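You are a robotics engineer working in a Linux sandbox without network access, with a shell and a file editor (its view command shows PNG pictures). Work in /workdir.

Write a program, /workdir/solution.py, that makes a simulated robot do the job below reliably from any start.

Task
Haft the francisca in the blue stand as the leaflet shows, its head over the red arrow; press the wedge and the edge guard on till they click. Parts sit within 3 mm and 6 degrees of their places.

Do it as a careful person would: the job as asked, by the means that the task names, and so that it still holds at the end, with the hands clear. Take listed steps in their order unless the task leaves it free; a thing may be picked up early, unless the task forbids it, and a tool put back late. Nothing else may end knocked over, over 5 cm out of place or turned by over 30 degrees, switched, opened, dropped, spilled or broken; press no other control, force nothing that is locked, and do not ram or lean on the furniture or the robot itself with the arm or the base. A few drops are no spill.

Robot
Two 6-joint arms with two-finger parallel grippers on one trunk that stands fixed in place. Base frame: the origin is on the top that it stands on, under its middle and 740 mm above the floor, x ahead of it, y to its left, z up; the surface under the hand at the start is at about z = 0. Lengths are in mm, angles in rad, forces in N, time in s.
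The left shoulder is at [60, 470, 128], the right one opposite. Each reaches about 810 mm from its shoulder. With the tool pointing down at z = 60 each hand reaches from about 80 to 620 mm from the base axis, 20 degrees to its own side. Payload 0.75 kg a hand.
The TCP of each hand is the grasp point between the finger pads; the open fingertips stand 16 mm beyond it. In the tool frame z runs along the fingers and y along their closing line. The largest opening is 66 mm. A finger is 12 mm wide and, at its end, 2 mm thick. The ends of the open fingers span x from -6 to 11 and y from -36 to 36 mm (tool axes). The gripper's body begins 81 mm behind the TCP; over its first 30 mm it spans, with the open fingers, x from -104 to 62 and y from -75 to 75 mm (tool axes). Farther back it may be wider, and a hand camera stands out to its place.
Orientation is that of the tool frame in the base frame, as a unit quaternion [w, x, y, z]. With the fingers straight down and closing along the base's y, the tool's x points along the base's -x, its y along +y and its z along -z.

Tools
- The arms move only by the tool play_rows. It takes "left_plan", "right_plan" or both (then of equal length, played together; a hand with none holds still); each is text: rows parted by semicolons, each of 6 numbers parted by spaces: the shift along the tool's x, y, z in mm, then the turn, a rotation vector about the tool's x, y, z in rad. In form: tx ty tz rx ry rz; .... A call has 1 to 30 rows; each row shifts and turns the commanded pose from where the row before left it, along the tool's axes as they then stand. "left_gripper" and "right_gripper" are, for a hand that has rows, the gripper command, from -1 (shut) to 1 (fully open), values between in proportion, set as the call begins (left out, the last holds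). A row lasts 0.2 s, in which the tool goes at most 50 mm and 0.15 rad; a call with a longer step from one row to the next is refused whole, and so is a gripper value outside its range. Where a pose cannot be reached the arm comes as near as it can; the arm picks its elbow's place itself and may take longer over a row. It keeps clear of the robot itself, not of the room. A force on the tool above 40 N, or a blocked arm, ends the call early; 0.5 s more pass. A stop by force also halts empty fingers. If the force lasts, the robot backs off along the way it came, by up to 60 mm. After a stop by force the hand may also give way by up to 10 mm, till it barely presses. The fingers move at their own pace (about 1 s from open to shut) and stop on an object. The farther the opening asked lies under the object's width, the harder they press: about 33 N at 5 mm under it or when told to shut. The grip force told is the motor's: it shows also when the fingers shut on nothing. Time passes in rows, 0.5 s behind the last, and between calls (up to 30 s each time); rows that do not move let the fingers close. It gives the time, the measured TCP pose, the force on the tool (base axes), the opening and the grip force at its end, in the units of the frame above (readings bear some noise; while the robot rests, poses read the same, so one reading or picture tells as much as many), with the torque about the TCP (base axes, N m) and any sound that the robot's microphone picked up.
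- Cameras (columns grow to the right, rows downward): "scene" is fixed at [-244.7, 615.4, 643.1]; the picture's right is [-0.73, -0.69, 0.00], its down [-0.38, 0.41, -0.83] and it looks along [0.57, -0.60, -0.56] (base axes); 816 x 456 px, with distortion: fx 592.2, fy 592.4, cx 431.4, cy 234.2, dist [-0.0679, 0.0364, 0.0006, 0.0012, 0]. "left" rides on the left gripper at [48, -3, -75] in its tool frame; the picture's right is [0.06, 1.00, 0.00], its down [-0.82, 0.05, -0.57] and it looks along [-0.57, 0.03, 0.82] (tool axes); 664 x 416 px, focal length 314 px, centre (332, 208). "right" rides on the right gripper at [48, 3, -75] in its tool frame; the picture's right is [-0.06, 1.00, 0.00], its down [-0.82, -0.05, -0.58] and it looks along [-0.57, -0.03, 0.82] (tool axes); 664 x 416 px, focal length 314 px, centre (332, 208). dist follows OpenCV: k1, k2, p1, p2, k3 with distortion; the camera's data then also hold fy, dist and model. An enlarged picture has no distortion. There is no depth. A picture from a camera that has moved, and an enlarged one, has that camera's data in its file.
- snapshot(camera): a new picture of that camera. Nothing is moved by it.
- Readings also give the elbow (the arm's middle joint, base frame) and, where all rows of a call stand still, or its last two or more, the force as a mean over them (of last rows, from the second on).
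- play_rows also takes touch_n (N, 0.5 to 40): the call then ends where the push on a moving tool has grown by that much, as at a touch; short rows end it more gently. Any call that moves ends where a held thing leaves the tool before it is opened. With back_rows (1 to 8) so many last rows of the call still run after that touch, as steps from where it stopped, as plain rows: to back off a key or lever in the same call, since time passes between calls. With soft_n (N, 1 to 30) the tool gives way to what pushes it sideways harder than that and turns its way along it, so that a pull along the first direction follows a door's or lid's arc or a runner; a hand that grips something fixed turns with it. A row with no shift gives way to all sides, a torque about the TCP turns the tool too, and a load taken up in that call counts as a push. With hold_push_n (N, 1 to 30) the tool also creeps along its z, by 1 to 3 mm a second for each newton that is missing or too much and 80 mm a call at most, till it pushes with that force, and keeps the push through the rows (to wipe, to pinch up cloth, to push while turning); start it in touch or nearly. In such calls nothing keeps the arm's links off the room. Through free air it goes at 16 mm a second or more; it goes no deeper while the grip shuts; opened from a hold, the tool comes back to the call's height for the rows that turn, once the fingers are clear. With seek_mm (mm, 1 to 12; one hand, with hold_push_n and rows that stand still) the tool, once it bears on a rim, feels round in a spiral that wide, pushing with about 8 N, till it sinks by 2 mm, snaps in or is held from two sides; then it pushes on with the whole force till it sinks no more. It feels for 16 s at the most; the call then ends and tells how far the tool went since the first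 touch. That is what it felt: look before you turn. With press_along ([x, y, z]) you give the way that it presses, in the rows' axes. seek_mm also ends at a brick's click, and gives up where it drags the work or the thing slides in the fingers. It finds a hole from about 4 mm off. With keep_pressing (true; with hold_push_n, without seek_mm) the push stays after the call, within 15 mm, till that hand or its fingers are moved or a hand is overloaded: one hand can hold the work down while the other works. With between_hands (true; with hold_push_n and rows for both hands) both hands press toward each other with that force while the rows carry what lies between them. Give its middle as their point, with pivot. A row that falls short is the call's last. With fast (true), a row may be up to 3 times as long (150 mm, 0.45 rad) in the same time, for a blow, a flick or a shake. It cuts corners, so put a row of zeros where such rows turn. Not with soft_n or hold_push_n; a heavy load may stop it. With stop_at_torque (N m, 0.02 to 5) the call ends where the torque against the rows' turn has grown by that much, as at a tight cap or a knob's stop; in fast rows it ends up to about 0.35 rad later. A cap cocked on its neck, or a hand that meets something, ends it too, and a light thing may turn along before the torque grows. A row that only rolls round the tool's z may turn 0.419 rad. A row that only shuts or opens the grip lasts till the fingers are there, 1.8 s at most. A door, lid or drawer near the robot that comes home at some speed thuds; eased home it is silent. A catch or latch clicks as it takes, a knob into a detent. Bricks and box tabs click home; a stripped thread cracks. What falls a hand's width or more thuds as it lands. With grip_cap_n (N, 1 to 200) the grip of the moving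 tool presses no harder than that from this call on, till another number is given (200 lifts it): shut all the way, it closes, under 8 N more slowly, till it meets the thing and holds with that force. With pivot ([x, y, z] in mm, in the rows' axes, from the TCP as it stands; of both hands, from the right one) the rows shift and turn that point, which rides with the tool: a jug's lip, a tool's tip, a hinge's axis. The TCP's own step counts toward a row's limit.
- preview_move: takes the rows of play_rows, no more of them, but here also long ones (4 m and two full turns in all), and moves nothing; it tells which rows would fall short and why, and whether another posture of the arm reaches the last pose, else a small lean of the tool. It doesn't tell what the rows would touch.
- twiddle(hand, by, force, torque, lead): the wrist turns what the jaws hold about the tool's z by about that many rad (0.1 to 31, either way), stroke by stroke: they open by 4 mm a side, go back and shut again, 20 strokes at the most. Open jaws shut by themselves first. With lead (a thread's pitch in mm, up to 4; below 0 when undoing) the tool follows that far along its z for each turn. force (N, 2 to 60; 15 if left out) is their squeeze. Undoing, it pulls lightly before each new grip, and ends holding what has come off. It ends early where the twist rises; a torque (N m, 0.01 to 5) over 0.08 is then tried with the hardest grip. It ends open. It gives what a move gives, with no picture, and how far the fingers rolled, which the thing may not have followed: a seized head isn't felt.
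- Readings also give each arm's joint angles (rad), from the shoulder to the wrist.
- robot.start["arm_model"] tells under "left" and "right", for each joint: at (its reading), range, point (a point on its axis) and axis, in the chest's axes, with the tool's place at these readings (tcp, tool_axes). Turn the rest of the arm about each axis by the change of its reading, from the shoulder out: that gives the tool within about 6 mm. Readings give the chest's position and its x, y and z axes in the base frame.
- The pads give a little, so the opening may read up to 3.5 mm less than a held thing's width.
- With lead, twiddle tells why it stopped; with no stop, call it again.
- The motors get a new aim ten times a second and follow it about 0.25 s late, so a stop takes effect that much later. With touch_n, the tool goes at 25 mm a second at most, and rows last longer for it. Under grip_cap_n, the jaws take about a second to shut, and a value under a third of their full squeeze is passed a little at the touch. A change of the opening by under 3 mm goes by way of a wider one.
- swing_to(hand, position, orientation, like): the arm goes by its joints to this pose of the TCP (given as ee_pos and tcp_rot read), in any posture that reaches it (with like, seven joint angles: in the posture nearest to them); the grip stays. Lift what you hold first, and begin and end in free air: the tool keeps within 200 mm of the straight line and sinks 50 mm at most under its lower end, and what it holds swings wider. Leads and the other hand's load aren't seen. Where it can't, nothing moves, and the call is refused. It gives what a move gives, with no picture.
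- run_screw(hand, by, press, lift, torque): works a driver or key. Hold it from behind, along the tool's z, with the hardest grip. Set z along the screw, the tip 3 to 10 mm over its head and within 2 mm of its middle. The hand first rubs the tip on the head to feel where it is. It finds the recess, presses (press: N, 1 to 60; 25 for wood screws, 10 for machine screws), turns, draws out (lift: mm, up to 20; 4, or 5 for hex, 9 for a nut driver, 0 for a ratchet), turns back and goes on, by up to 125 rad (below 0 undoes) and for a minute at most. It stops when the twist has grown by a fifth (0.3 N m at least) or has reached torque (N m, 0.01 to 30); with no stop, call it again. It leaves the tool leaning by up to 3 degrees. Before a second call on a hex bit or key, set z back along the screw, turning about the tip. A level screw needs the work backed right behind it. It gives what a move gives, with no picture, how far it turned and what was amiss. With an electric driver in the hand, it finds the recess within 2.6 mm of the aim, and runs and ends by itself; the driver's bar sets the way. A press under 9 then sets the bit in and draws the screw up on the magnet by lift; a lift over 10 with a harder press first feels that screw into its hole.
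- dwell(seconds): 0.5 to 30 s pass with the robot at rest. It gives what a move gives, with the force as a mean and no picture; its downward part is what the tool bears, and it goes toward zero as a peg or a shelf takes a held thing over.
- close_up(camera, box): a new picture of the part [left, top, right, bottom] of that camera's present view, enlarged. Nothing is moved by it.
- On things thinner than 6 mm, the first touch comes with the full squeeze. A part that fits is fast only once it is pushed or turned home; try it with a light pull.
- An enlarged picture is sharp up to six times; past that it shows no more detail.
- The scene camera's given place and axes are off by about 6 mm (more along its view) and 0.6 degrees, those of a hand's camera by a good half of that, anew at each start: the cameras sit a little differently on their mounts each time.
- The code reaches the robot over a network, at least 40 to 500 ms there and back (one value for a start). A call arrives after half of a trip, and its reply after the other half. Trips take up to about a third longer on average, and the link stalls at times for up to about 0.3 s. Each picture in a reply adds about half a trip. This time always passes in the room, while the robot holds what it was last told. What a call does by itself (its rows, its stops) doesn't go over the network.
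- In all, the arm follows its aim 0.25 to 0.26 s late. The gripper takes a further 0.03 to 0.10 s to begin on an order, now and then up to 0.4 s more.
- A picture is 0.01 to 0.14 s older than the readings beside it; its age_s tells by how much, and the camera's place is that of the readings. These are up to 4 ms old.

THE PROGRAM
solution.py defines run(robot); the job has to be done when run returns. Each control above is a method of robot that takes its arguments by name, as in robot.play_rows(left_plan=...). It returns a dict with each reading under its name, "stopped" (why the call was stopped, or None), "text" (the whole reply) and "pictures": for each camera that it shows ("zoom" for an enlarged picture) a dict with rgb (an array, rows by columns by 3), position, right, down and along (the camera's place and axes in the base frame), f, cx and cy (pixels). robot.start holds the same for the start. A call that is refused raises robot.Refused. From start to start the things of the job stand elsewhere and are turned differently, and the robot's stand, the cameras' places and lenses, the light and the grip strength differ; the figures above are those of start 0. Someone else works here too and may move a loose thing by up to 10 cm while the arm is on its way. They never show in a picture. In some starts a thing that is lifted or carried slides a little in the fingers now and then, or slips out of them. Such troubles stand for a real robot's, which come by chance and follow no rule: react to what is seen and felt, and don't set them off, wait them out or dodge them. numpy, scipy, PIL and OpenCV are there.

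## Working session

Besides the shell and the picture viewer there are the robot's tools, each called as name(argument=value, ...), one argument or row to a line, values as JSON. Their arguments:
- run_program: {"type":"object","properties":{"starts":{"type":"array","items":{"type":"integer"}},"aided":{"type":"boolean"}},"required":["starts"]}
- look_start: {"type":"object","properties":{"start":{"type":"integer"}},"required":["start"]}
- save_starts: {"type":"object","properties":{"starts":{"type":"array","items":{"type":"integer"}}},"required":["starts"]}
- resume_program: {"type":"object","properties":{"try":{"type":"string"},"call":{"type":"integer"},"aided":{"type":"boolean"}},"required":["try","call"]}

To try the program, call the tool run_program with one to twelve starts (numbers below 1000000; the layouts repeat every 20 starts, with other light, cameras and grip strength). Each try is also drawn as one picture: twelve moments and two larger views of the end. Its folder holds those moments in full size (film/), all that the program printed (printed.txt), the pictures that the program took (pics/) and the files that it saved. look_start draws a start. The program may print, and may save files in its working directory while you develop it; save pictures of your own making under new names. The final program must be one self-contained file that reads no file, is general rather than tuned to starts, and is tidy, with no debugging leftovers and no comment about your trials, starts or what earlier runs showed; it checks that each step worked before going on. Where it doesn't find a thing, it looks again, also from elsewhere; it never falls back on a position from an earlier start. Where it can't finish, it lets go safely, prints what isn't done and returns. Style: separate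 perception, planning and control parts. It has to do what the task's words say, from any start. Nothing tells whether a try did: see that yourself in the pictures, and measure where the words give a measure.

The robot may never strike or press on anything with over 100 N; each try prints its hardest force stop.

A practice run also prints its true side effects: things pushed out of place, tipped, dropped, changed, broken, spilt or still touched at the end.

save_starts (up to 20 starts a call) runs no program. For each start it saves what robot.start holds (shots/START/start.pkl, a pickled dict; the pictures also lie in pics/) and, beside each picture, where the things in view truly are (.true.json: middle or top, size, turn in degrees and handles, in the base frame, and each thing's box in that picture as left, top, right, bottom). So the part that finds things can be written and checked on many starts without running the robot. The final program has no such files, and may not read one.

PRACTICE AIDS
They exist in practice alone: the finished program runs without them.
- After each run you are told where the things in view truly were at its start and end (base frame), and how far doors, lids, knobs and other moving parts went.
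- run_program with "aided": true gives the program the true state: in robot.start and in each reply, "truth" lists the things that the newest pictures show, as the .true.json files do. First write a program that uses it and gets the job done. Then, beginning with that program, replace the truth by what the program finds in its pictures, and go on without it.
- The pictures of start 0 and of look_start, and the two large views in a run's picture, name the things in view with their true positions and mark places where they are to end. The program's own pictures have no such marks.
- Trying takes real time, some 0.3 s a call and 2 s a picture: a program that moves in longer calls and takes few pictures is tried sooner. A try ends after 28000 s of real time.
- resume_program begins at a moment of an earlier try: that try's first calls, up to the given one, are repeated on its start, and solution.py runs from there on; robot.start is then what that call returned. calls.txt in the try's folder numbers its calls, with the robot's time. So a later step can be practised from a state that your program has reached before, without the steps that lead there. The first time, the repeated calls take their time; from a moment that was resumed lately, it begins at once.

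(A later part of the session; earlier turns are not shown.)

```bash
cd /workdir/dev; cat src/c_models.py; sed -n 1,251p src/e_world.py
```

```text
# The fixtures' frame has its origin on the table under the socket; the arrow points along -y.
# The parts' frames have z along the haft and x along the oval's long axis, toward the edge.

HAFT_BALANCE, HAFT_SHOULDER, HAFT_TIP, HAFT_THICKNESS = 134.0, 235.5, 312.0, 21.8
ARROW_SHELL = prism([(0, -101.1), (17, -76.4), (5.9, -76.4), (5.9, -43), (-5.9, -43), (-5.9, -76.4), (-17, -76.4)],
                    8, 8.1, RED)
ARROW = Mesh(ARROW_SHELL)


def stand_mesh():
    bolts = [turned_shell([(7.2, 7.2, 8), (7.2, 7.2, 12.8)], STEEL, place=pose((x, y, 0)), n=6)
             for x in (-37, 37) for y in (-102, 47)]
    socket = turned_shell([(21.3, 25.8, 8), (21.3, 25.8, 15.8), (15.7, 20.3, 15.8), (14.7, 19.2, 8.1)], BLUE, True)
    return Mesh(box(-50, 50, -115, 60, 0, 8, BLUE), socket, ARROW_SHELL, *bolts)


def cradle_mesh():
    blocks = [box(x0, x1, y - 7.5, y + 7.5, z0, z1, WALNUT) for y in (-80, 85)
              for x0, x1, z0, z1 in ((-144, -96, 4, 13), (-144, -139.6, 13, 20.5), (-100.4, -96, 13, 20.5))]
    return Mesh(box(-144, -96, -114.5, 92, 0, 4, WALNUT), *blocks)


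def haft_mesh():
    profile = [(16, 11.4, 0), (18, 13.4, 3.2), (18, 13.4, 68), (15, 10.9, 68), (15, 10.9, 235.5),
               (12.5, 8.5, 235.5), (12.5, 8.5, 306.8), (10.3, 6.3, 312)]
    slot = [slab(-a, a, -b, b, z) for a, b, z in ((12.4, 1.0, 286), (11.9, 2.5, 306.8), (9.1, 2.9, 312))]
    return Mesh(turned_shell(profile, WOOD, n=40), loft(slot, WOOD))


def head_mesh():
    sections = []
    for x, low, high in ((17, 2.9, 34.5), (36, 11.4, 36.3), (55, 15.3, 43.5), (75, 14.3, 55.4),
                         (96, 6.8, 69.8), (116.5, -2.2, 80.2)):
        xs = np.array([116.5, 120.1, 121.4, 120.1, 116.5]) if x > 100 else np.full(5, x)
        zs, half = np.linspace(low, high, 5), 7.9 - 0.062 * (xs - 17)
        sections.append(np.vstack([np.c_[xs, -half, zs], np.c_[xs, half, zs][::-1]]))
    eye = turned_shell([(19.7, 13.7, 0), (19.7, 13.7, 37.6), (14, 9.8, 37.6), (14, 9.8, 0)], STEEL, True)
    return Mesh(eye, box(-23, -17, -7.9, 7.9, 1.8, 36, STEEL), loft(sections, STEEL))


def tube_mesh(a, b, inner_a, inner_b, length, paint, slack=0.2):
    profile = [(a, b, -length / 2), (a, b, length / 2), (inner_a, inner_b, length / 2), (inner_a, inner_b, -length / 2)]
    return Mesh(turned_shell(profile, paint, True, n=36), slack=slack)


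def slab(x0, x1, y0, y1, z):
    return np.array([(x0, y0, z), (x1, y0, z), (x1, y1, z), (x0, y1, z)], float)


def guard_mesh():
    channel = [(44.6, 4.1, 7), (44.6, 4.1, -13.4), (49.2, 7.35, -13.4), (49.2, 7.35, 7), (48, 7.35, 7.3)]
    spine = [(45.8 + 2.2 * np.cos(a), 5.15 + 2.2 * np.cos(a), 11.3 + 2.2 * np.sin(a)) for a in np.arange(5) * np.pi / 8]
    return Mesh(loft([slab(-a, a, -b, b, z) for a, b, z in channel + spine], RED))


def finger_mesh(side, sections):
    return Mesh(loft([slab(x0, x1, side * y0, side * y1, z) for x0, x1, y0, y1, z in sections], BLACK))


FIXTURES = {
    "stand": stand_mesh(),
    "left board": Mesh(box(-70, 80, 140, 340, 0, 10, WALNUT),
                       turned_shell([(8, 11.5, 10), (8, 11.5, 24)], WALNUT, place=pose((45, 290.5, 0)), n=16)),
    "right board": Mesh(box(-90, 80, -405, -215, 0, 10, WALNUT), box(-62, -38, -275, -235, 10, 23.6, WALNUT),
                        turned_shell([(13.8, 18, 10), (13.8, 18, 34.3), (8.5, 12.5, 34.3), (8.5, 12.5, 70)], WALNUT,
                                     place=pose((35, -255, 0)), n=24)),
    "cradle": cradle_mesh(),
}
MESHES = {
    "haft": haft_mesh(),
    "ring": tube_mesh(18.7, 14.7, 16.2, 12.2, 14, BRASS),
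    "grip": tube_mesh(18.85, 14.95, 16.3, 12.4, 90, RUST, 0.4),
    "collar": tube_mesh(16.7, 12.6, 13.6, 9.4, 28, RUST),
    "head": head_mesh(),
    "wedge": Mesh(loft([slab(-10, 10, -0.8, 0.8, 0), slab(-10, 10, -3.5, 3.5, 43)], WALNUT)),
    "guard": guard_mesh(),
}
FINGER_TIPS = [finger_mesh(s, [(-1, 8.8, 0, 1.3, 16), (-16, 19.3, 3.4, 21.7, -34)]) for s in (1, -1)]
FINGER_ROOTS = [finger_mesh(s, [(-16, 20, 2.5, 21, -30), (-22, 29, 2.5, 24, -41), (-26, 32, 2.5, 26, -49),
                                (-26, 30, 2.5, 26, -57), (-20, 23, 2.5, 26, -62), (-20, 23, 2.5, 26, -81)])
                for s in (1, -1)]


class Solid:
    """A box, with its four edges along z rounded, that stands for a thing in tests of clearance."""

    def __init__(self, x0, x1, y0, y1, z0, z1, rounding=0.0, place=pose()):
        self.t = place @ pose(((x0 + x1) / 2, (y0 + y1) / 2, (z0 + z1) / 2))
        self.half, self.rounding = np.abs([x1 - x0, y1 - y0, z1 - z0]) / 2, rounding

    def moved(self, t):
        other = copy.copy(self)
        other.t = t @ self.t
        return other

    def distance(self, points):
        d = np.abs((points - self.t[:3, 3]) @ self.t[:3, :3]) - self.half
        flat = d[:, :2] + self.rounding
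        side = np.hypot(*np.maximum(flat, 0).T) + np.minimum(flat.max(1), 0) - self.rounding
        return np.hypot(np.maximum(side, 0), np.maximum(d[:, 2], 0)) + np.minimum(np.maximum(side, d[:, 2]), 0)

    def surface(self, spacing):
        """Points spread over the solid's faces."""
        grid = np.array(list(itertools.product(*(np.linspace(-h, h, int(2 * h / spacing) + 2) for h in self.half))))
        grid = grid[np.isclose(np.abs(grid), self.half).any(1)]
        core = np.clip(grid[:, :2], self.rounding - self.half[:2], self.half[:2] - self.rounding)
        out = np.linalg.norm(grid[:, :2] - core, axis=1, keepdims=True)
        grid[:, :2] = core + (grid[:, :2] - core) * np.minimum(self.rounding / np.maximum(out, 1e-9), 1)
        return apply(self.t, grid)

    def shell(self):
        a, b, h = self.half
        if self.rounding:
            return turned_shell([(a, b, -h), (a, b, h)], BLACK, place=self.t, n=12)
        return box(-a, a, -b, b, -h, h, BLACK, self.t)


def rod(a, b, z0, z1, place=pose()):
    return Solid(-a, a, -b, b, z0, z1, min(a, b), place)


NECK = pose((37, 0, 24.3), rot_y(-15 * DEG))
SOLIDS = {
    "haft": [rod(18, 13.4, 0, 68), rod(15, 10.9, 68, 235.5), rod(12.5, 8.5, 235.5, 312)],
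    "ring": [rod(18.7, 14.7, -7, 7)],
    "grip": [rod(18.5, 14.6, -45, 45)],
    "collar": [rod(16.5, 12.4, -14, 14)],
    "head": [Solid(-23, 19.7, -13.7, 13.7, 0, 37.6, 12), Solid(-20, 21, -7, 7, -14.3, 14.3, place=NECK),
             Solid(55, 90, -5, 5, 11, 62), Solid(88, 121, -3, 3, -2, 80)],
    "wedge": [Solid(-10, 10, -3.2, 3.2, 0, 43)],
    "guard": [Solid(-49, 49, -7.4, 7.4, -13.7, 13.7)],
}
TUBES, CLICKING = ("ring", "grip", "collar"), ("wedge", "guard")
OVALS = ("haft", *TUBES)
HALF_TURNS = [pose(), pose(rot=rot_z(np.pi)), pose(rot=rot_x(np.pi)), pose(rot=rot_y(np.pi))]
SYMMETRIES = {"haft": HALF_TURNS[:2], "ring": HALF_TURNS, "grip": HALF_TURNS, "collar": HALF_TURNS,
              "head": HALF_TURNS[:1], "wedge": HALF_TURNS[:2], "guard": HALF_TURNS[:2]}
FIXTURE_SOLIDS = [
    Solid(-50, 50, -115, 60, -20, 8), rod(21.3, 25.8, 0, 15.8),
    *(rod(7, 7, 0, 12.8, pose((x, y, 0))) for x in (-37, 37) for y in (-102, 47)),
    Solid(-70, 80, 140, 340, -20, 10), rod(8, 11.5, 0, 24, pose((45, 290.5, 0))),
    Solid(-90, 80, -405, -215, -20, 10), Solid(-62, -38, -275, -235, 0, 23.6),
    rod(13.8, 18, 0, 34.3, pose((35, -255, 0))), rod(8.5, 12.5, 0, 70, pose((35, -255, 0))),
    Solid(-144, -96, -114.5, 92, -20, 4), Solid(-144, -96, -87.5, -72.5, 0, 20.5), Solid(-144, -96, 77.5, 92.5, 0, 20.5),
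]
PLACES = {"haft": pose((-120, 130, 25), rot_x(np.pi / 2) @ rot_z(0.21)),
          "head": pose((35, -255, 34.5), rot_z(-np.pi / 2)), "wedge": pose((-50, -255, 10), rot_z(-np.pi / 2))}

PANEL = pose((0, -96.4, 6.1), rot_x(-0.522))
LEAFLET = Mesh(box(-211, 211, 0, 1, 0, 293.5, PAPER, PANEL))
LEAFLET_SOLIDS = [Solid(-211, 211, 0, 40, -7, 294, place=PANEL), Solid(-211, 211, -60, 97, 0, 60),
                  Solid(-211, 211, 20, 97, 0, 200)]

TABLE = Solid(-900, 1500, -1500, 1500, -400, 0)
WALLS = [Solid(368, 1500, -1500, 1500, 0, 1500), Solid(-1200, 1500, -1500, -648, 0, 1500),
         Solid(-1200, 1500, 645, 1500, 0, 1500)]
POLE = pose((-3, 0, 103), rot_y(-19 * DEG))
TRUNK = [rod(50, 50, 0, 44), Solid(-36, 36, -36, 36, 44, 100, 15), rod(24, 24, 0, 700, POLE)]
ARM_BASES = [solid.moved(pose(SHOULDER[hand] * [1, 1, 0])) for hand in HANDS
             for solid in (rod(107, 107, 0, 6), rod(72, 72, 0, 80), Solid(-205, 0, -60, 60, 0, 58))]


def keep_outs(margin):
    """Where the robot refuses to go for fear of meeting itself."""
    return [rod(55 + margin / 2, 55 + margin / 2, 0, 50), Solid(-400, 70, -130, 130, 400, 1000, 60, POLE),
            *(rod(103 + margin, 103 + margin, 0, 95, pose(SHOULDER[hand] * [1, 1, 0])) for hand in HANDS)]


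WIDE_KEEP_OUTS, TIGHT_KEEP_OUTS = keep_outs(15), keep_outs(0)

UPPER_ARM_SOLIDS = [Solid(-32, 32, -50, 50, -45, 70), Solid(-18, 18, -19, 19, 70, 250), Solid(-22, 75, -38, 38, 250, 322)]
FOREARM_SOLIDS = [Solid(-22, 22, -38, 38, -20, 70), Solid(-20, 20, -24, 24, 70, 230), Solid(-30, 30, -36, 36, 230, 320)]
GRIPPER_SOLIDS = [Solid(-28, 30, -75, 75, -108, -81), Solid(-32, 32, -32, 32, -200, -108),
                  Solid(-104, -55, -26, 26, -147, -100, 8), Solid(-55, -30, -15, 15, -150, -115),
                  Solid(30, 64, -13, 13, -93, -69)]
FINGER_RAIL = Solid(-22, 25, -40, 40, -81, -71)
LINK_SOLIDS = (UPPER_ARM_SOLIDS, FOREARM_SOLIDS, GRIPPER_SOLIDS)
LINK_MESHES = [Mesh(*(solid.shell() for solid in solids)) for solids in LINK_SOLIDS]
TRUNK_MESH = Mesh(*(solid.shell() for solid in TRUNK + ARM_BASES))
TRUNK_FOOT = Mesh(turned_shell([(50, 50, 0), (50, 50, 43)], STEEL))
OPEN, SHUT = 66.0, 2.0
PAD = np.array([3.5, 0.0, 8.0])


# ======================================================================================
# What is known of the robot and the room
# ======================================================================================

class Calibration:
    """How a hand truly stands for its joint readings: a Kalman filter on its offsets.

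    The state holds six joint offsets, the offset of the arm's base, that of the tool,
    and an offset of the tool that holds only near the posture at which it was seen.
    """

    SPREAD = np.r_[np.array([1.0, 1.0, 1.0, 2.5, 2.0, 3.0]) * DEG,
                   [6.0] * 3, [0.4 * DEG] * 3, [0.4] * 3, [0.3 * DEG] * 3, [0.8] * 3, [0.25 * DEG] * 3]

    def __init__(self, side):
        self.side, self.mean, self.cov = side, np.zeros(24), np.diag(self.SPREAD ** 2)

    def frames(self):
        shoulder = pose(SHOULDER[self.side])
        return step(shoulder, self.mean[6:12]) @ inv(shoulder), step(pose(), self.mean[12:18] + self.mean[18:])

    def tool(self, q):
        base, tool = self.frames()
        return base @ forward(self.side, q + self.mean[:6]) @ tool

    def joints(self, t):
        base, tool = self.frames()
        return inverse(self.side, inv(base) @ t @ inv(tool)) - self.mean[:6]

    def slopes(self, q):
        t = self.tool(q)
        base = np.eye(6)
        base[:3, 3:] = cross(np.eye(3), t[:3, 3] - SHOULDER[self.side]).T
        own = np.kron(np.eye(2), t[:3, :3].T)
        return np.hstack([own @ jacobian(self.side, q + self.mean[:6]), own @ base, np.eye(6), np.eye(6)])

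    def node(self, node, q):
        """Sets a node to the tool's pose, with its uncertainty."""
        slopes = self.slopes(q)
        node.t = node.prior = self.tool(q)
        node.info = np.linalg.inv(slopes @ self.cov @ slopes.T)

    def learn(self, node, q, covariance):
        """Takes over what a fit has made of the tool's node."""
        gain = self.cov @ self.slopes(q).T @ node.info
        self.mean = self.mean + gain @ gap(node.prior, node.t)
        self.cov = self.cov - gain @ (np.linalg.inv(node.info) - covariance) @ gain.T
        self.node(node, q)

    def travel(self, way, spread=1.0):
        """Lets the local offset fade over a way of the joints (rad)."""
        keep = np.r_[np.ones(18), np.full(6, np.exp(-way / 0.6))]
        self.mean = self.mean * keep
        self.cov = self.cov * np.outer(keep, keep) + np.diag((1 - keep ** 2) * (spread * self.SPREAD) ** 2)


class ArmState:
    """An arm as it stands now: joint readings, true tool pose, opening, and what it holds."""

    def __init__(self, side, reading, picture):
        self.side, self.calibration, self.held, self.q = side, Calibration(side), None, None
        self.node, self.fingers = Node(pose()), [Node(pose()), Node(pose())]
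        self.links = [Node(pose()), Node(pose()), self.node]
        self.tips = [Body(mesh, self.node, finger) for mesh, finger in zip(FINGER_TIPS, self.fingers)]
        self.roots = [Body(mesh, self.node, finger) for mesh, finger in zip(FINGER_ROOTS, self.fingers)]
        self.bodies = [Body(mesh, link) for mesh, link in zip(LINK_MESHES, self.links)]
        self.update(reading)
        self.told_mount = inv(forward(side, self.q)) @ camera_pose(picture)
        self.mount = Node(self.told_mount, 3, 0.3)

    def update(self, reading):
        w, x, y, z = reading[self.side + "_tcp_rot"]
        self.width = float(reading[self.side + "_gripper_width"])
        self.force = np.array(reading[self.side + "_force"], float)
        self.move(pose(reading[self.side + "_ee_pos"], Rotation.from_quat([x, y, z, w]).as_matrix()))

    def move(self, told):
        q = inverse(self.side, told)
        if self.q is not None:
            self.calibration.travel(np.abs(q - self.q).max(), 2.5 if self.held and self.held.kind == "head" else 1.0)
        self.q = q
        self.calibration.node(self.node, q)
        self.links[0].t, self.links[1].t, _ = arm_frames(self.side, self.posture)
        for finger, sign in zip(self.fingers, (1, -1)):
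            finger.t = pose((0, sign * self.width / 2, 0))

    @property
    def t(self):
        return self.node.t

    @property
    def doubt(self):
        """The spread (rad) of the tool's orientation."""
        return np.sqrt(np.diag(np.linalg.inv(self.node.info))[3:].max())

    @property
    def posture(self):
        """The joint angles at which a flawless arm would have its tool where this one's is."""
        return inverse(self.side, self.t)

    def solids(self):
        return arm_solids(self.side, self.t, self.width)

    def hold(self, part):
        """Takes a part to be between the pads, where it can slide and swivel but hardly turn otherwise."""
        part.put(part.t, [self.node])
        part.node.expect(part.node.t, 2, [0.8, 4, 0.8], PAD)
        self.held = part

    def let_go(self):
        self.held.put(self.held.t)
        self.held = None


def arm_solids(side, tool, opening):
    half = opening / 2 + 24
    fingers = [Solid(-26, 32, -half, half, -81, -30), Solid(-12, 16, -half + 6, half - 6, -30, 16)]
    frames = (*arm_frames(side, inverse(side, tool))[:2], tool, tool)
    return [solid.moved(t) for t, solids in zip(frames, LINK_SOLIDS + (fingers,)) for solid in solids]


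class Part(Body):
    """One of the things to be put together. Its pose hangs from the room, a hand or the part that carries it."""

    def __init__(self, kind, base, home, gates, out=Z):
        """Its seat is the pose home on a base, entered against out through openings at the distances in gates."""
        self.kind, self.node = kind, Node(pose())
        super().__init__(MESHES[kind], self.node)
        self.base, self.home, self.gates, self.out = base, home, gates, out
        self.paint, self.moves, self.failed_picks = self.mesh.paint[0], 0, []
        self.known = self.examined = self.fitted = False

    def put(self, t, parents=(), mm=1.0, deg=1.0):
        """Sets the part's pose in the room, from now on riding with the parents."""
        self.chain, self.known = [*parents, self.node], True
        self.node.t = inv(chain_pose(parents)) @ t
        self.node.expect(self.node.t, mm, deg)

    def trade_places(self, other):
        """Swaps all that is known of where two like parts lie."""
        for name in ("node", "chain", "examined", "moves", "failed_picks"):
            mine, theirs = getattr(self, name), getattr(other, name)
            setattr(self, name, theirs)
            setattr(other, name, mine)

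    def solids(self, t=None):
        return [solid.moved(self.t if t is None else t) for solid in SOLIDS[self.kind]]

    def seat(self, short=0.0):
        """The part's pose this far short of its seat, on its base as that stands or is going to."""
        pending = isinstance(self.base, Part) and not self.base.fitted
        return (self.base.seat() if pending else self.base.t) @ shifted(self.home, short * self.out)

    def twist(self):
        """How far the part is turned from its seat about its own z."""
        return gap(self.seat(), self.t)[5]

    def doubt_twist(self, deg):
        """Sets the prior's spread for the part's turn about its own z."""
        covariance = np.linalg.inv(self.node.info)
        covariance[5], covariance[:, 5], covariance[5, 5] = 0, 0, (deg * DEG) ** 2
        self.node.info = np.linalg.inv(covariance)

    def relabel(self, symmetry):
        self.node.t = self.node.t @ symmetry
        self.node.prior = self.node.prior @ symmetry
        axes = np.kron(np.eye(2), symmetry[:3, :3])
        self.node.info = axes.T @ self.node.info @ axes

    def mount(self):
        """Takes the part to sit on its base, with the play that it has there."""
        self.put(self.seat(), self.base.chain)
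        tilt = 0.8 if self.kind in ("haft", *CLICKING) else 2.0
        self.node.expect(self.node.t, 0.7 + 1.5 * self.out, [tilt, tilt, 0.8 if self.kind in CLICKING else 3])

    def accept(self):
        """Takes the part to be fitted. How an oval is turned shows too poorly from the side to be measured anew."""
        self.fitted = True
        if self.kind in OVALS:
            self.doubt_twist(0.7)
            self.node.prior = self.node.prior @ pose(rot=rot_z(self.twist()))


def assembly(stand):
    """The parts in the leaflet's order."""
    def on_haft(kind, z, levels):
        return Part(kind, haft, pose((0, 0, z)), [level - z - MESHES[kind].low[2] for level in levels])
    haft = Part("haft", stand, pose((0, 0, -44), rot_z(-np.pi / 2)), [60.0])
    sleeves = [on_haft(kind, z, (HAFT_TIP, HAFT_SHOULDER)) for kind, z in (("ring", 75), ("grip", 127), ("ring", 179))]
    collar, head, wedge = (on_haft(kind, z, [HAFT_TIP]) for kind, z in (("collar", 249.5), ("head", 263.5), ("wedge", 287)))
    return [haft, *sleeves, collar, head, wedge, Part("guard", head, pose((116, 0, 39), rot_y(np.pi / 2)), [19.0], X)]


class World:
    def __init__(self, reading, pictures):
        self.arms = {side: ArmState(side, reading, pictures[side]) for side in HANDS}
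        self.scene = Node(camera_pose(pictures["scene"]), 10, 0.8)
        self.stand, self.leaflet, self.unknown, self.sounds = Node(pose()), None, [], []
        self.fixtures = [Body(mesh, self.stand) for mesh in FIXTURES.values()]
        self.trunk, self.keep_outs, self.walls = Body(TRUNK_MESH), WIDE_KEEP_OUTS, []
        self.parts = assembly(self.fixtures[0])

    def update(self, reading):
        for arm in self.arms.values():
            arm.update(reading)

    def known_parts(self, but=()):
        return [part for part in self.parts if part.known and part not in but]

    def fitted_parts(self):
        return [part for part in self.parts if part.fitted]

    def bodies(self):
        return self.known_parts() + self.fixtures

    def explained(self, view, paint):
        """The known things that could be taken in a view for a part of this paint, or hide it."""
        alike = {RED: [Body(ARROW, self.stand)], WALNUT: self.fixtures[1:], STEEL: view.blockers}
        return self.known_parts() + alike.get(paint, [])

    def fixture_solids(self):
        return [solid.moved(self.stand.t) for solid in FIXTURE_SOLIDS]

    def fixed_solids(self):
        leaflet = [solid.moved(self.leaflet.t) for solid in LEAFLET_SOLIDS] if self.leaflet else []
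        return [TABLE, *self.walls, *TRUNK, *ARM_BASES, *self.keep_outs, *leaflet, *self.fixture_solids()]

    def ground(self, points):
        """The height of the table or fixture under each point."""
        heights = np.zeros(len(points))
        for solid in self.fixture_solids():
            top = solid.t[2, 3] + solid.half[2]
            heights = np.maximum(heights, top * (solid.distance(points * [1, 1, 0] + (top - 1) * Z) < 0))
        return heights

    def solids(self, but=()):
        return self.fixed_solids() + self.unknown + [s for part in self.known_parts(but) for s in part.solids()]

    def blockers(self, camera):
        """What may stand in a camera's sight, other than the things of the job."""
        found = [self.trunk] + ([self.leaflet] if self.leaflet else [])
        for side, arm in self.arms.items():
            found += arm.tips + arm.roots + (arm.bodies[:2] if side == camera else arm.bodies)
        return found


def camera_pose(picture):
    u, _, v = np.linalg.svd(np.c_[picture["right"], picture["down"], picture["along"]])
    return pose(picture["position"], u @ v)
```

```bash
cd /workdir/dev; cat t81.py t85.py t86.py t91.py; python t81.py 044_start119 272 302 | cut -c1-260
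```

```text
from dv import *
L=readlog(f'/workdir/runs/{sys.argv[1]}/log.pkl')
for i in range(int(sys.argv[2]),int(sys.argv[3])+1):
    n,k,d=L[i]; s='left' if any('left' in str(x) for x in list(k)+[k.get('hand',''),k.get('camera','')]) else 'right'
    print(i,n,{a:(b if not isinstance(b,str) else b.count(';')+1) for a,b in k.items() if a not in('orientation','like','position')},d.get('stopped'),*[np.round(d[s+x],2) for x in('_ee_pos','_force','_joint angles','_gripper_width') if s+x in d]); 
    if len(sys.argv)>4: print(d['text'][:600])
from dv import *
for run,st in (('041_start92',11),('041_start98',12)):
    k,n,w,*_=pickle.load(open(f'/workdir/runs/{run}/state{st}.pkl','rb')); p=part(w,'head'); p.known=True; p.mesh=MESHES["head"]; w.walls=[x.moved(w.stand.t) for x in WALLS]; pl=Planner(w); S=pl.solids_at_turn(p)
    tools,widths,costs=grasps('head'); zc=np.abs(tools[:,2,1])>0.9; print(len(tools),zc.sum())
    for side in HANDS:
        for i in np.nonzero(zc)[0]:
            t=p.t@tools[i]
            if t[2,2]>-0.1: continue
            g=p.seat()@tools[i]
            print(side,tools[i][:3,2].round(2),tools[i][:3,1].round(0),'pick',joint_room(inverse(side,t)).round(2),hand_clearance(t[None],widths[i:i+1]+10,S,True).round(1),'seat',joint_room(inverse(side,g)).round(2),hand_clearance(g[None],widths[i:i+1]+10,S,True).round(1)) if joint_room(inverse(side,t))>0 else 0
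from dv import *
for run,st,kind in (('041_start92',11,'head'),('041_start98',12,'head'),('041_start91',12,'wedge')):
    k,n,w,*_=pickle.load(open(f'/workdir/runs/{run}/state{st}.pkl','rb')); p=part(w,kind); p.known=True
    for q in w.parts: q.mesh=MESHES[q.kind]
    w.walls=[x.moved(w.stand.t) for x in WALLS]; pl=Planner(w); t0=time.time()
    for w.keep_outs in (WIDE_KEEP_OUTS,TIGHT_KEEP_OUTS):
        c=pl.next_carry(p); print(run,kind,P(p.t),c and (c.part.kind,c.side,round(c.cost,1),c.spot is not None and P(c.spot),c.grasp[:3,2].round(2)),round(time.time()-t0))
from dv import *
class One:
    def snapshot(s,**k): return s.d
    close_up=snapshot
def replay(run,st,upto):
    run=glob.glob(f'/workdir/runs/{run}*')[0]
    k,n,w,samples,prep,arms,lens=pickle.load(open(f'{run}/state{int(st):02d}.pkl','rb')); L=readlog(run+'/log.pkl')
    for p in w.parts: p.mesh=MESHES[p.kind]
    r=One(); r.start={'pictures':lens}; e=Eyes(r,w); e.samples=samples
    for m,kk,d in L[n+1:upto]:
        if m not in('snapshot','close_up'): w.update(d)
    r.d=withrgb(L[upto][2]); return w,e,e.view(L[upto][1]['camera']),L
if __name__=='__main__':
    w,e,v,L=replay('043_start112',7,277); p=part(w,'head'); a=w.arms['right']
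    print(P(w.stand.t),log_rot(w.stand.t[:3,:3])/DEG,np.sqrt(np.diag(np.linalg.inv(a.node.info)))/[1,1,1,DEG,DEG,DEG], G(w.stand.t@PLACES['head'],p.t))
    ims=[overlay(v,[p]+w.fixtures,w.bodies(),count=500)]
    t=a.t; print(e.locate_hand('right',v),G(t,a.t)); ims.append(overlay(v,[p]+w.fixtures,w.bodies(),count=500))
    f=e.measure([v],[p],[p.node]); print(G(t,a.t),f.support(p),likeness(f,p,w.bodies())); ims.append(overlay(v,[p]+w.fixtures,w.bodies(),count=500))
    sheet([cv2.dilate(i,np.ones((2,2))) for i in ims],3)
272 close_up {'camera': 1, 'box': [369, 108, 532, 200]} None
273 play_rows {'left_plan': 15} None [427.  406.6 348.2] [-0.1  0.1 -4.3] [ 0.16  0.03  0.    1.14  0.03  1.83 -0.  ] 43.9
274 play_rows {'left_plan': 1, 'left_gripper': 1.0} None [426.7 406.4 348.1] [-1.8 -0.5 -1.7] [ 0.16  0.03  0.    1.14  0.03  1.83 -0.  ] 65.7
275 play_rows {'right_plan': 1, 'right_gripper': -0.0013333333333331865} None [ 359.1 -113.8  379. ] [0.8 0.9 0.6] [ 0.61  0.1   0.    1.14  0.66  1.44 -0.97] 32.9
276 play_rows {'right_plan': 16} None [ 419.5 -293.6   89.5] [ 0.3 -0.2  2.8] [-0.06  0.44  0.    2.13  1.5   1.43 -2.66] 32.9
277 snapshot {'camera': 1} None
278 play_rows {'right_plan': 4} None [ 416.5 -298.6  100.1] [ 8.1  0.4 -4.7] [-0.06  0.35  0.    2.14  1.43  1.36 -2.56] 32.9
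279 play_rows {'right_plan': 5} None [ 417.4 -273.6   91.9] [-1.2 -1.5  3.9] [ 0.01  0.38  0.    2.14  1.5   1.31 -2.57] 32.9
280 snapshot {'camera': 1} None
281 play_rows {'right_plan': 6} None [ 418.4 -263.1   74.3] [-6.7 -1.1  4.7] [ 0.03  0.51  0.    2.14  1.62  1.41 -2.71] 32.9
282 play_rows {'right_plan': 3} None [ 418.9 -255.1   72.3] [-3.5 -2.1  2.8] [ 0.05  0.52  0.    2.13  1.64  1.4  -2.72] 32.9
283 play_rows {'right_plan': 3} None [ 418.  -254.8   73.6] [-2.4 -0.2 -4.4] [ 0.05  0.51  0.    2.13  1.63  1.4  -2.71] 32.9
284 play_rows {'right_plan': 1, 'right_gripper': -1.0} None [ 418.3 -254.8   74.1] [ 0.4  0.4 -1.7] [ 0.05  0.51  0.    2.13  1.64  1.4  -2.71] 12.6
285 play_rows {'right_plan': 19} stopped in row 17 (right hand): the held thing left the tool; the commanded pose is now the measured one [ 416.9 -254.3  147.7] [-1.9 -0.3  2.8] [ 0.05  0.32  0.    2.12  1.6   1.42 -2.53] 0.0
286 play_rows {'right_plan': 1, 'right_gripper': -1.0} None [ 416.9 -254.3  147.4] [-1.3  0.1  2.7] [ 0.05  0.32  0.    2.12  1.6   1.42 -2.53] 0.0
287 play_rows {'right_plan': 3} None [ 416.9 -254.3  147.4] [-2.   0.6  3. ] [ 0.05  0.32  0.    2.12  1.6   1.42 -2.53] 0.0
288 play_rows {'right_plan': 1, 'right_gripper': -0.36496969696969694} None [ 416.9 -254.3  147.3] [-1.8 -0.6  1.7] [ 0.05  0.32  0.    2.12  1.6   1.42 -2.53] 21.3
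289 play_rows {'right_plan': 7} None [ 414.1 -303.9  142.9] [-2.4  1.4 -3.1] [-0.09  0.32  0.    2.12  1.47  1.51 -2.52] 21.3
290 swing_to {'hand': 1} None [ 414.9 -303.8  154.2] [-0.8  0.7 -4. ] [-0.09  0.3   0.    2.12  1.48  1.52 -2.51] 21.3
291 play_rows {'right_plan': 23} None [ 421.  -406.6  350.1] [-0.6 -1.3 -6.2] [ 0.13 -0.01  0.    1.17  0.08  1.81 -0.1 ] 21.3
292 play_rows {'right_plan': 1, 'right_gripper': 1.0} None [ 421.2 -406.9  351.1] [ 2.5 -0.5 -3. ] [ 0.13 -0.01  0.    1.17  0.08  1.8  -0.1 ] 65.6
293 snapshot {'camera': 1} None
294 play_rows {'right_plan': 1, 'right_gripper': -0.0013333333333331865} None [ 420.2 -406.9  352.8] [-3.9 -2.  -6.8] [ 0.13 -0.01  0.    1.17  0.08  1.81 -0.1 ] 32.7
295 play_rows {'right_plan': 27} None [ 421.7 -296.9   87.3] [1.4 0.6 4.3] [-0.07  0.47  0.    2.1   1.49  1.46 -2.66] 32.7
296 snapshot {'camera': 1} None
297 play_rows {'right_plan': 30} None [ -57.2 -316.3  662.3] [-1.4  0.4 -9.3] [ 0.27 -0.61  0.    1.09  1.95  1.82 -1.59] 32.7
298 play_rows {'right_plan': 30} stopped in row 4 (right hand): the arm was blocked (upper arm on something outside); the commanded pose is now the measured one [ -36.9 -282.9  614.5] [-5.   3.8  7.7] [ 1.16 -0.57  0.    1.09  0.96  1.59 -1.35] 32.7
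299 swing_to {'hand': 1} None [ -36.1 -283.3  613.7] [ 3.8 -2.5 -4.4] [ 1.15 -0.57  0.    1.09  0.96  1.59 -1.36] 32.7
300 play_rows {'right_plan': 28} None [ 421.9 -405.   350.6] [ 0.  -0.5  2.5] [ 0.13  0.    0.    1.16  0.09  1.81 -0.09] 32.7
301 play_rows {'right_plan': 1, 'right_gripper': 1.0} None [ 421.9 -405.9  350.1] [-1.8  0.3  0.8] [ 0.13  0.    0.    1.16  0.08  1.82 -0.08] 65.8
302 snapshot {'camera': 1} None
```

```bash
cd /workdir/dev; ls /workdir/runs/044_start119 | head -100 | tr '\n' ' '; ls /workdir/runs/044_start119/pics | sed -n 1,400p | tr '\n' ' ' | cut -c1-600; cat ov.py; grep -n "call 2[789]\|call 3[0-9]" /workdir/runs/044_start119/dev.txt | cut -c1-220
```

```text
calls.txt dev.txt film film.png log.pkl o001_guard.jpg o002_guard.jpg o003_hold.jpg o004_hold.jpg o005_guard.jpg o006_haft.jpg o007_haft.jpg o008_hold.jpg o009_haft.jpg o010_haft.jpg o011_haft.jpg o012_ring.jpg o013_ring.jpg o014_ring.jpg o015_hold.jpg o016_ring.jpg o017_ring.jpg o018_ring.jpg o019_ring.jpg o020_grip.jpg o021_grip.jpg o022_grip.jpg o023_hold.jpg o024_grip.jpg o025_grip.jpg o026_grip.jpg o027_ring.jpg o028_ring.jpg o029_ring.jpg o030_hold.jpg o031_ring.jpg o032_ring.jpg o033_ring.jpg o034_ring.jpg o035_collar.jpg o036_collar.jpg o037_collar.jpg o038_hold.jpg o039_collar.jpg o040_collar.jpg o041_collar.jpg o042_head.jpg o043_head.jpg o044_head.jpg o045_head.jpg o046_head.jpg o047_head.jpg o048_head.jpg o049_head.jpg o050_head.jpg o051_head.jpg o052_head.jpg o053_head.jpg o054_head.jpg o055_head.jpg o056_head.jpg o057_head.jpg o058_head.jpg o059_head.jpg o060_head.jpg o061_head.jpg o062_head.jpg o063_head.jpg o064_head.jpg o065_hold.jpg o066_head.jpg o067_head.jpg o068_head.jpg o069_wedge.jpg o070_wedge.jpg o071_hold.jpg o072_wedge.jpg o073_wedge.jpg o074_wedge.jpg o075_guard.jpg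 o076_guard.jpg o077_hold.jpg o078_guard.jpg o079_guard.jpg o080_guard.jpg pics printed.txt solution.py src state01.pkl state02.pkl state03.pkl state04.pkl state05.pkl state06.pkl state07.pkl state08.pkl state09.pkl state10.pkl state11.pkl 000_left.json 000_left.png 000_right.json 000_right.png 000_scene.json 000_scene.png 002_left.json 002_left.png 003_right.json 003_right.png 004_scene.json 004_scene.png 013_scene.json 013_scene.png 014_scene.json 014_scene.png 016_left.json 016_left.png 017_zoom.json 017_zoom.png 018_zoom.json 018_zoom.png 021_left.json 021_left.png 022_zoom.json 022_zoom.png 023_zoom.json 023_zoom.png 026_left.json 026_left.png 027_zoom.json 027_zoom.png 028_zoom.json 028_zoom.png 030_left.json 030_left.png 031_zoom.json 031_zoom.png 033_zoom.json 033_zoom.png 037_right.json 037_right.png 038_zoom.json 038_z
import sys,glob,cv2,numpy as np
run=glob.glob('/workdir/runs/%s*'%sys.argv[1])[0]
ims=[cv2.imread(glob.glob(run+'/o%03d_*.jpg'%int(k))[0]) for k in sys.argv[2:]]
for k,i in zip(sys.argv[2:],ims): cv2.putText(i,k,(5,20),0,0.7,(0,255,255),2)
W=1400; rows=[]; cur=[]
for i in ims:
    if i.shape[1]>W: i=cv2.resize(i,None,fx=W/i.shape[1],fy=W/i.shape[1],interpolation=cv2.INTER_AREA)
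    if sum(c.shape[1] for c in cur)+i.shape[1]>W: rows.append(cur); cur=[]
    cur.append(i)
rows.append(cur)
out=[]
for r in rows:
    h=max(i.shape[0] for i in r); x=np.hstack([np.pad(i,((0,h-i.shape[0]),(0,0),(0,0))) for i in r]); out.append(np.pad(x,((0,0),(0,W-x.shape[1]),(0,0))))
cv2.imwrite('/workdir/pics/a.png',np.vstack(out))
13:  travel left [425. 406. 351.] err 1.3 call 29
14:  !! TROUBLE the right arm finds no clear way call 29
15:  travel right [187.  48. 219.] err 4.2 call 30
17:  travel right [ 371. -108.  186.] err 1.4 call 33
19:  travel right [ 329. -104.  216.] err 0.9 call 36
25:  travel right [ 359. -337.  190.] err 1.5 call 38
193:STATE 7 call 272
194:CARRY head right cost 2.8 spot None w 11 open 33 back 50 grasp [63.1  0.  33.1] call 272 t None
195:  travel left [424. 406. 349.] err 1.4 call 273
196:  travel right [ 402. -283.   79.] err 3.4 call 276
202:  !! TROUBLE the right arm was stopped: stopped in row 17 (right hand): the held thing left the tool; the commanded pose is now the measured one call 285
203:  !! TROUBLE the head has slipped out of the fingers call 287
204:STATE 8 call 289
205:  travel right [ 423. -407.  350.] err 2.3 call 291
207:    guard [ 117.7 -139.8   49. ] E[-1.3  0.2 -0. ] y-71 t90/90 stand [363.8  81.3   0. ] call 293
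208:CARRY head right cost 4.7 spot None w 11 open 33 back 50 grasp [63.1  0.  33.1] call 293 t None
209:  travel right [ 404. -286.   76.] err 1.7 call 295
213:  !! TROUBLE the head is not where it was thought to be call 296
214:STATE 9 call 296
215:  !! TROUBLE the right arm was stopped: stopped in row 4 (right hand): the arm was blocked (upper arm on something outside); the commanded pose is now the measured one call 298
216:STATE 10 call 298
217:  travel right [ 423. -406.  351.] err 1.3 call 300
219:    guard [ 117.7 -139.8   49. ] E[-1.3  0.2 -0. ] y-71 t90/90 stand [363.8  81.3   0. ] call 302
220:CARRY head right cost 6.3 spot None w 11 open 33 back 50 grasp [63.1  0.  33.1] call 302 t None
221:  travel right [ 400. -286.   77.] err 1.1 call 304
229:  !! TROUBLE the right arm was stopped: stopped in row 18 (right hand): the held thing left the tool; the commanded pose is now the measured one call 314
230:  !! TROUBLE the head has slipped out of the fingers call 316
231:STATE 11 call 318
232:  travel right [ 424. -407.  349.] err 1.8 call 320
234:    guard [ 117.7 -139.8   49. ] E[-1.3  0.2 -0. ] y-71 t90/90 stand [363.8  81.3   0. ] call 322
235:CARRY head right cost 7.7 spot None w 11 open 33 back 50 grasp [63.1  0.  33.1] call 322 t None
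236:  travel right [ 403. -286.   78.] err 2.4 call 324
244:  !! TROUBLE the right arm was stopped: stopped in row 19 (right hand): the held thing left the tool; the commanded pose is now the measured one call 334
245:  !! TROUBLE the head has slipped out of the fingers call 336
246:STATE 12 call 338
247:  travel right [ 424. -407.  351.] err 1.6 call 340
249:    guard [ 117.7 -139.8   49. ] E[-1.3  0.2 -0. ] y-71 t90/90 stand [363.8  81.3   0. ] call 342
250:CARRY head right cost 9.3 spot None w 11 open 33 back 50 grasp [63.1  0.  33.1] call 342 t None
251:  travel right [ 402. -284.   78.] err 3.0 call 344
255:STATE 13 call 345
256:  !! TROUBLE no hand can take the head from where it lies call 345
257:STATE 14 call 345
258:  !! TROUBLE the right arm was stopped: stopped in row 4 (right hand): the arm was blocked; the commanded pose is now the measured one call 347
259:STATE 15 call 347
260:  travel right [ 426. -346.  367.] err 62.2 call 349
262:    guard [ 117.7 -139.8   49. ] E[-1.3  0.2 -0. ] y-71 t90/90 stand [363.8  81.3   0. ] call 351
263:CARRY head right cost 9.2 spot None w 11 open 33 back 50 grasp [63.1  0.  33.1] call 351 t None
264:  !! TROUBLE the right arm was stopped: stopped in row 25 (right hand): the force on the tool passed its limit at 53 N (the readings are from after the stop); the commanded pose is now the measured one call 353
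265:STATE 16 call 353
266:CARRY head right cost 10.7 spot None w 11 open 33 back 50 grasp [63.1  0.  33.1] call 353 t 728.4
267:  travel right [ 401. -286.   77.] err 0.7 call 356
271:STATE 17 call 357
272:  !! TROUBLE no hand can take the head from where it lies call 357
273:STATE 18 call 357
274:  !! TROUBLE the right arm was stopped: stopped in row 4 (right hand): the arm was blocked (upper arm on something outside); the commanded pose is now the measured one call 359
275:STATE 19 call 359
276:  travel right [ 424. -333.  370.] err 75.9 call 361
278:    guard [ 117.7 -139.8   49. ] E[-1.3  0.2 -0. ] y-71 t90/90 stand [363.8  81.3   0. ] call 363
279:CARRY head right cost 10.6 spot None w 11 open 33 back 50 grasp [63.1  0.  33.1] call 363 t None
280:  travel right [ 402. -183.  134.] err 118.0 call 365
284:  !! TROUBLE the head is not where it was thought to be call 366
285:STATE 20 call 366
286:  travel right [ 424. -333.  370.] err 75.7 call 367
288:    guard [ 117.7 -139.8   49. ] E[-1.3  0.2 -0. ] y-71 t90/90 stand [363.8  81.3   0. ] call 369
289:CARRY head right cost 12.3 spot None w 11 open 33 back 50 grasp [63.1  0.  33.1] call 369 t None
290:  !! TROUBLE the right arm was stopped: stopped in row 26 (right hand): the force on the tool passed its limit at 40 N (the readings are from after the stop); the commanded pose is now the measured one call 371
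291:STATE 21 call 371
292:CARRY head right cost 13.8 spot None w 11 open 33 back 50 grasp [63.1  0.  33.1] call 371 t 805.1
293:  travel right [ 402. -287.   77.] err 2.1 call 374
302:  travel right [362.  20. 336.] err 5.3 call 384
303:  travel left [268.  76. 293.] err 7.0 call 385
```

```bash
cd /workdir/dev; sed -n 193,204p /workdir/runs/044_start119/dev.txt | cut -c1-260; sed -n 208,229p /workdir/runs/044_start119/dev.txt | cut -c1-260; sed -n 292,304p /workdir/runs/044_start119/dev.txt | cut -c1-260; python ov.py 044_start119 42 43 44 45 47 48; python t81.py 044_start119 345 380 | cut -c1-260
```

```text
STATE 7 call 272
CARRY head right cost 2.8 spot None w 11 open 33 back 50 grasp [63.1  0.  33.1] call 272 t None
  travel left [424. 406. 349.] err 1.4 call 273
  travel right [ 402. -283.   79.] err 3.4 call 276
   fit 42 head [0.4] E[-0.1 -2.2  5.9] y-1 t7/91 L 0.46 arm 0.4/0.4
  locate right True [ 0.2  0.1 -0.8 -0.  -0.  -0.4]
   fit 43 head [0.44] E[ 0.2 -5.   5.2] y-1 t6/91 L 0.50 arm 0.4/0.0
   fit 44 head [0.59] E[-0.7 -6.2 -2.3] y-1 t3/91 L 0.58 arm 1.2/0.1
  take [-0.1  0.7  0.3 -0.3  0.2  0. ] width 12.6
  !! TROUBLE the right arm was stopped: stopped in row 17 (right hand): the held thing left the tool; the commanded pose is now the measured one call 285
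  !! TROUBLE the head has slipped out of the fingers call 287
STATE 8 call 289
CARRY head right cost 4.7 spot None w 11 open 33 back 50 grasp [63.1  0.  33.1] call 293 t None
  travel right [ 404. -286.   76.] err 1.7 call 295
   fit 45 head [0.5] E[ 0.1 -9.4 -5. ] y-18 t6/91 L 0.50 arm 1.0/0.3
  locate right True [-0.3  0.1 -1.3  0.  -0.  -0.4]
   fit 46 head [0.36] E[-0.7  6.3  4.2] y-16 t6/91 L 0.38 arm 0.6/0.1
  !! TROUBLE the head is not where it was thought to be call 296
STATE 9 call 296
  !! TROUBLE the right arm was stopped: stopped in row 4 (right hand): the arm was blocked (upper arm on something outside); the commanded pose is now the measured one call 298
STATE 10 call 298
  travel right [ 423. -406.  351.] err 1.3 call 300
 found 
    guard [ 117.7 -139.8   49. ] E[-1.3  0.2 -0. ] y-71 t90/90 stand [363.8  81.3   0. ] call 302
CARRY head right cost 6.3 spot None w 11 open 33 back 50 grasp [63.1  0.  33.1] call 302 t None
  travel right [ 400. -286.   77.] err 1.1 call 304
   fit 47 head [0.47] E[-0.5 -4.2 -3.1] y17 t3/91 L 0.50 arm 0.2/0.3
  locate right True [ 0.1  0.3 -0.7 -0.  -0.1 -0.3]
   fit 48 head [0.42] E[-0.8 -3.5  6.1] y17 t8/91 L 0.48 arm 0.2/0.0
   fit 49 head [0.54] E[-0.4 -5.7  2.5] y17 t2/91 L 0.51 arm 0.6/0.1
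  locate right True [ 0.2  0.1  0.6  0.   0.  -0. ]
   fit 50 head [0.56] E[-0.5 -4.9  5.4] y17 t4/91 L 0.55 arm 0.2/0.0
  take [ 0.1 -0.1 -0.4  0.1  0.  -0. ] width 12.5
  !! TROUBLE the right arm was stopped: stopped in row 18 (right hand): the held thing left the tool; the commanded pose is now the measured one call 314
CARRY head right cost 13.8 spot None w 11 open 33 back 50 grasp [63.1  0.  33.1] call 371 t 805.1
  travel right [ 402. -287.   77.] err 2.1 call 374
   fit 61 head [0.49] E[ 0.1 -8.1 -4.1] y-4 t6/91 L 0.52 arm 0.3/0.3
  locate right False [-0.  0.  0.  0. -0.  0.]
   fit 62 head [0.45] E[ 0.5 -5.6  4. ] y-4 t4/91 L 0.52 arm 0.6/0.3
   fit 63 head [0.54] E[-0.3 -5.  -1.7] y-4 t4/91 L 0.57 arm 0.6/0.1
  locate right True [-0.1  0.3  0.4  0.1  0.1  0.1]
   fit 64 head [0.58] E[-0.3 -5.5 -3.9] y-4 t3/91 L 0.60 arm 0.0/0.0
  take [ 1.1 -0.8  0.2  0.1  0.  -0.2] width 12.8
   hold 65 0.66 [ 5.   2.4 -2.  -0.4 -2.6 -1.4] 12.6 E[ 1.  -8.3 -2.2] y-37 t1/90
  travel right [362.  20. 336.] err 5.3 call 384
  travel left [268.  76. 293.] err 7.0 call 385
  locate left False [ 0.  0.  0. -0. -0. -0.]
345 snapshot {'camera': 1} None
346 play_rows {'right_plan': 30} None [ -50.2 -313.4  659.7] [ -1.1  -0.9 -10.5] [ 0.28 -0.61  0.    1.11  1.93  1.83 -1.59] 33.6
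347 play_rows {'right_plan': 30} stopped in row 4 (right hand): the arm was blocked; the commanded pose is now the measured one [ -19.8 -272.4  607.9] [ 8.9 -2.4  5.7] [ 1.11 -0.58  0.    1.11  0.92  1.58 -1.3 ] 33.6
348 swing_to {'hand': 1} stopped (right hand): the arm was blocked; the commanded pose is now the measured one [ -35.1 -289.7  620.1] [-2.2  2.5  0.4] [ 0.92 -0.59  0.    1.11  1.2   1.66 -1.42] 33.6
349 play_rows {'right_plan': 27} None [ 424.4 -346.3  368.2] [3.3 0.8 5.2] [ 0.24  0.04  0.    1.06  0.18  1.82 -0.06] 33.6
350 play_rows {'right_plan': 1, 'right_gripper': 1.0} None [ 425.5 -346.7  366.8] [-3.7 -0.9 -1.8] [ 0.23  0.05  0.    1.06  0.18  1.82 -0.06] 66.1
351 snapshot {'camera': 1} None
352 play_rows {'right_plan': 1, 'right_gripper': -0.0013333333333331865} None [ 425.  -347.5  365.1] [-7.1 -1.5 -6.4] [ 0.23  0.05  0.    1.06  0.18  1.83 -0.06] 33.0
353 play_rows {'right_plan': 27} stopped in row 25 (right hand): the force on the tool passed its limit at 53 N (the readings are from after the stop); the commanded pose is now the measured one [ 419.3 -221.3  179. ] [ 0.  -1.4  1.6] [ 0.13  0.34  0.    2.03 
354 play_rows {'right_plan': 1, 'right_gripper': -0.0013333333333331865} None [ 419.3 -221.2  178.8] [-0.7 -1.1  1.2] [ 0.13  0.34  0.    2.03  1.66  1.49 -2.55] 33.0
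355 swing_to {'hand': 1} None [ 419.2 -221.1  178.9] [-2.7 -0.1  0.3] [ 0.13  0.34  0.    2.03  1.66  1.49 -2.55] 33.0
356 play_rows {'right_plan': 24} None [ 418.3 -296.7   87.7] [2.4 0.1 3.5] [-0.07  0.45  0.    2.14  1.51  1.44 -2.68] 33.0
357 snapshot {'camera': 1} None
358 play_rows {'right_plan': 30} None [ -49.2 -312.5  658.5] [ 0.  -0.5 -9.3] [ 0.32 -0.61  0.    1.11  1.9   1.81 -1.6 ] 33.0
359 play_rows {'right_plan': 30} stopped in row 4 (right hand): the arm was blocked (upper arm on something outside); the commanded pose is now the measured one [ -27.1 -277.7  608.3] [ 8.2 -0.8  5.5] [ 1.12 -0.58  0.    1.1   0.94  1.6  -1.3 ] 33.0
360 swing_to {'hand': 1} stopped (right hand): the arm was blocked; the commanded pose is now the measured one [ -47.  -301.1  624.7] [-0.1  2.3  6.7] [ 0.87 -0.6   0.    1.1   1.3   1.7  -1.45] 33.0
361 play_rows {'right_plan': 27} None [ 422.3 -333.2  371.8] [2.9 0.4 4.9] [ 0.26  0.05  0.    1.04  0.2   1.82 -0.05] 33.0
362 play_rows {'right_plan': 1, 'right_gripper': 1.0} None [ 422.5 -333.   371.3] [-2.2  0.7  0.4] [ 0.26  0.05  0.    1.04  0.2   1.82 -0.05] 66.1
363 snapshot {'camera': 1} None
364 play_rows {'right_plan': 1, 'right_gripper': -0.0013333333333331865} None [ 423.2 -333.8  370.5] [2.6 1.1 5.6] [ 0.26  0.06  0.    1.04  0.2   1.82 -0.05] 32.6
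365 play_rows {'right_plan': 27} None [ 420.1 -193.5  146.8] [-7.9 -3.8 27.8] [ 0.2   0.46  0.    1.95  1.66  1.5  -2.57] 32.6
366 snapshot {'camera': 1} None
367 play_rows {'right_plan': 28} None [ 422.4 -333.4  371.7] [-1.7  0.2 -6.7] [ 0.26  0.05  0.    1.04  0.2   1.82 -0.05] 32.6
368 play_rows {'right_plan': 1, 'right_gripper': 1.0} None [ 422.5 -333.8  372.3] [-1.7 -0.3 -5.1] [ 0.26  0.05  0.    1.04  0.2   1.82 -0.05] 66.5
369 snapshot {'camera': 1} None
370 play_rows {'right_plan': 1, 'right_gripper': -0.0013333333333331865} None [ 422.3 -334.1  373.9] [4.9 1.9 2.7] [ 0.26  0.05  0.    1.04  0.2   1.82 -0.05] 33.1
371 play_rows {'right_plan': 27} stopped in row 26 (right hand): the force on the tool passed its limit at 40 N (the readings are from after the stop); the commanded pose is now the measured one [ 412.2 -189.6  170.5] [ 2.3  1.5 -2.7] [ 0.22  0.39  0.    2.01 
372 play_rows {'right_plan': 1, 'right_gripper': -0.0013333333333331865} None [ 411.9 -189.4  170.3] [ 2.9  1.3 -2.3] [ 0.22  0.39  0.    2.01  1.72  1.49 -2.6 ] 33.1
373 swing_to {'hand': 1} None [ 411.7 -189.4  171.3] [-2.8 -1.2  1.3] [ 0.22  0.39  0.    2.01  1.72  1.49 -2.6 ] 33.1
374 play_rows {'right_plan': 13} None [ 420.  -297.4   87.7] [ 1.3 -0.8  3. ] [-0.07  0.46  0.    2.13  1.51  1.44 -2.68] 33.1
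375 snapshot {'camera': 1} None
376 play_rows {'right_plan': 4} None [ 417.5 -301.9   97.1] [ 5.7  1.3 -6. ] [-0.08  0.38  0.    2.13  1.44  1.38 -2.58] 33.1
377 play_rows {'right_plan': 5} None [ 417.8 -275.3   88.9] [ 1.9 -1.1  4.2] [ 0.    0.4   0.    2.14  1.51  1.34 -2.6 ] 33.1
378 snapshot {'camera': 1} None
379 play_rows {'right_plan': 6} None [ 418.3 -262.4   73.5] [-6.4  0.1  3.7] [ 0.03  0.52  0.    2.13  1.62  1.42 -2.71] 33.1
380 play_rows {'right_plan': 3} None [ 419.6 -254.7   71.6] [-6.4 -1.3  3.9] [ 0.05  0.53  0.    2.12  1.64  1.42 -2.73] 33.1
```

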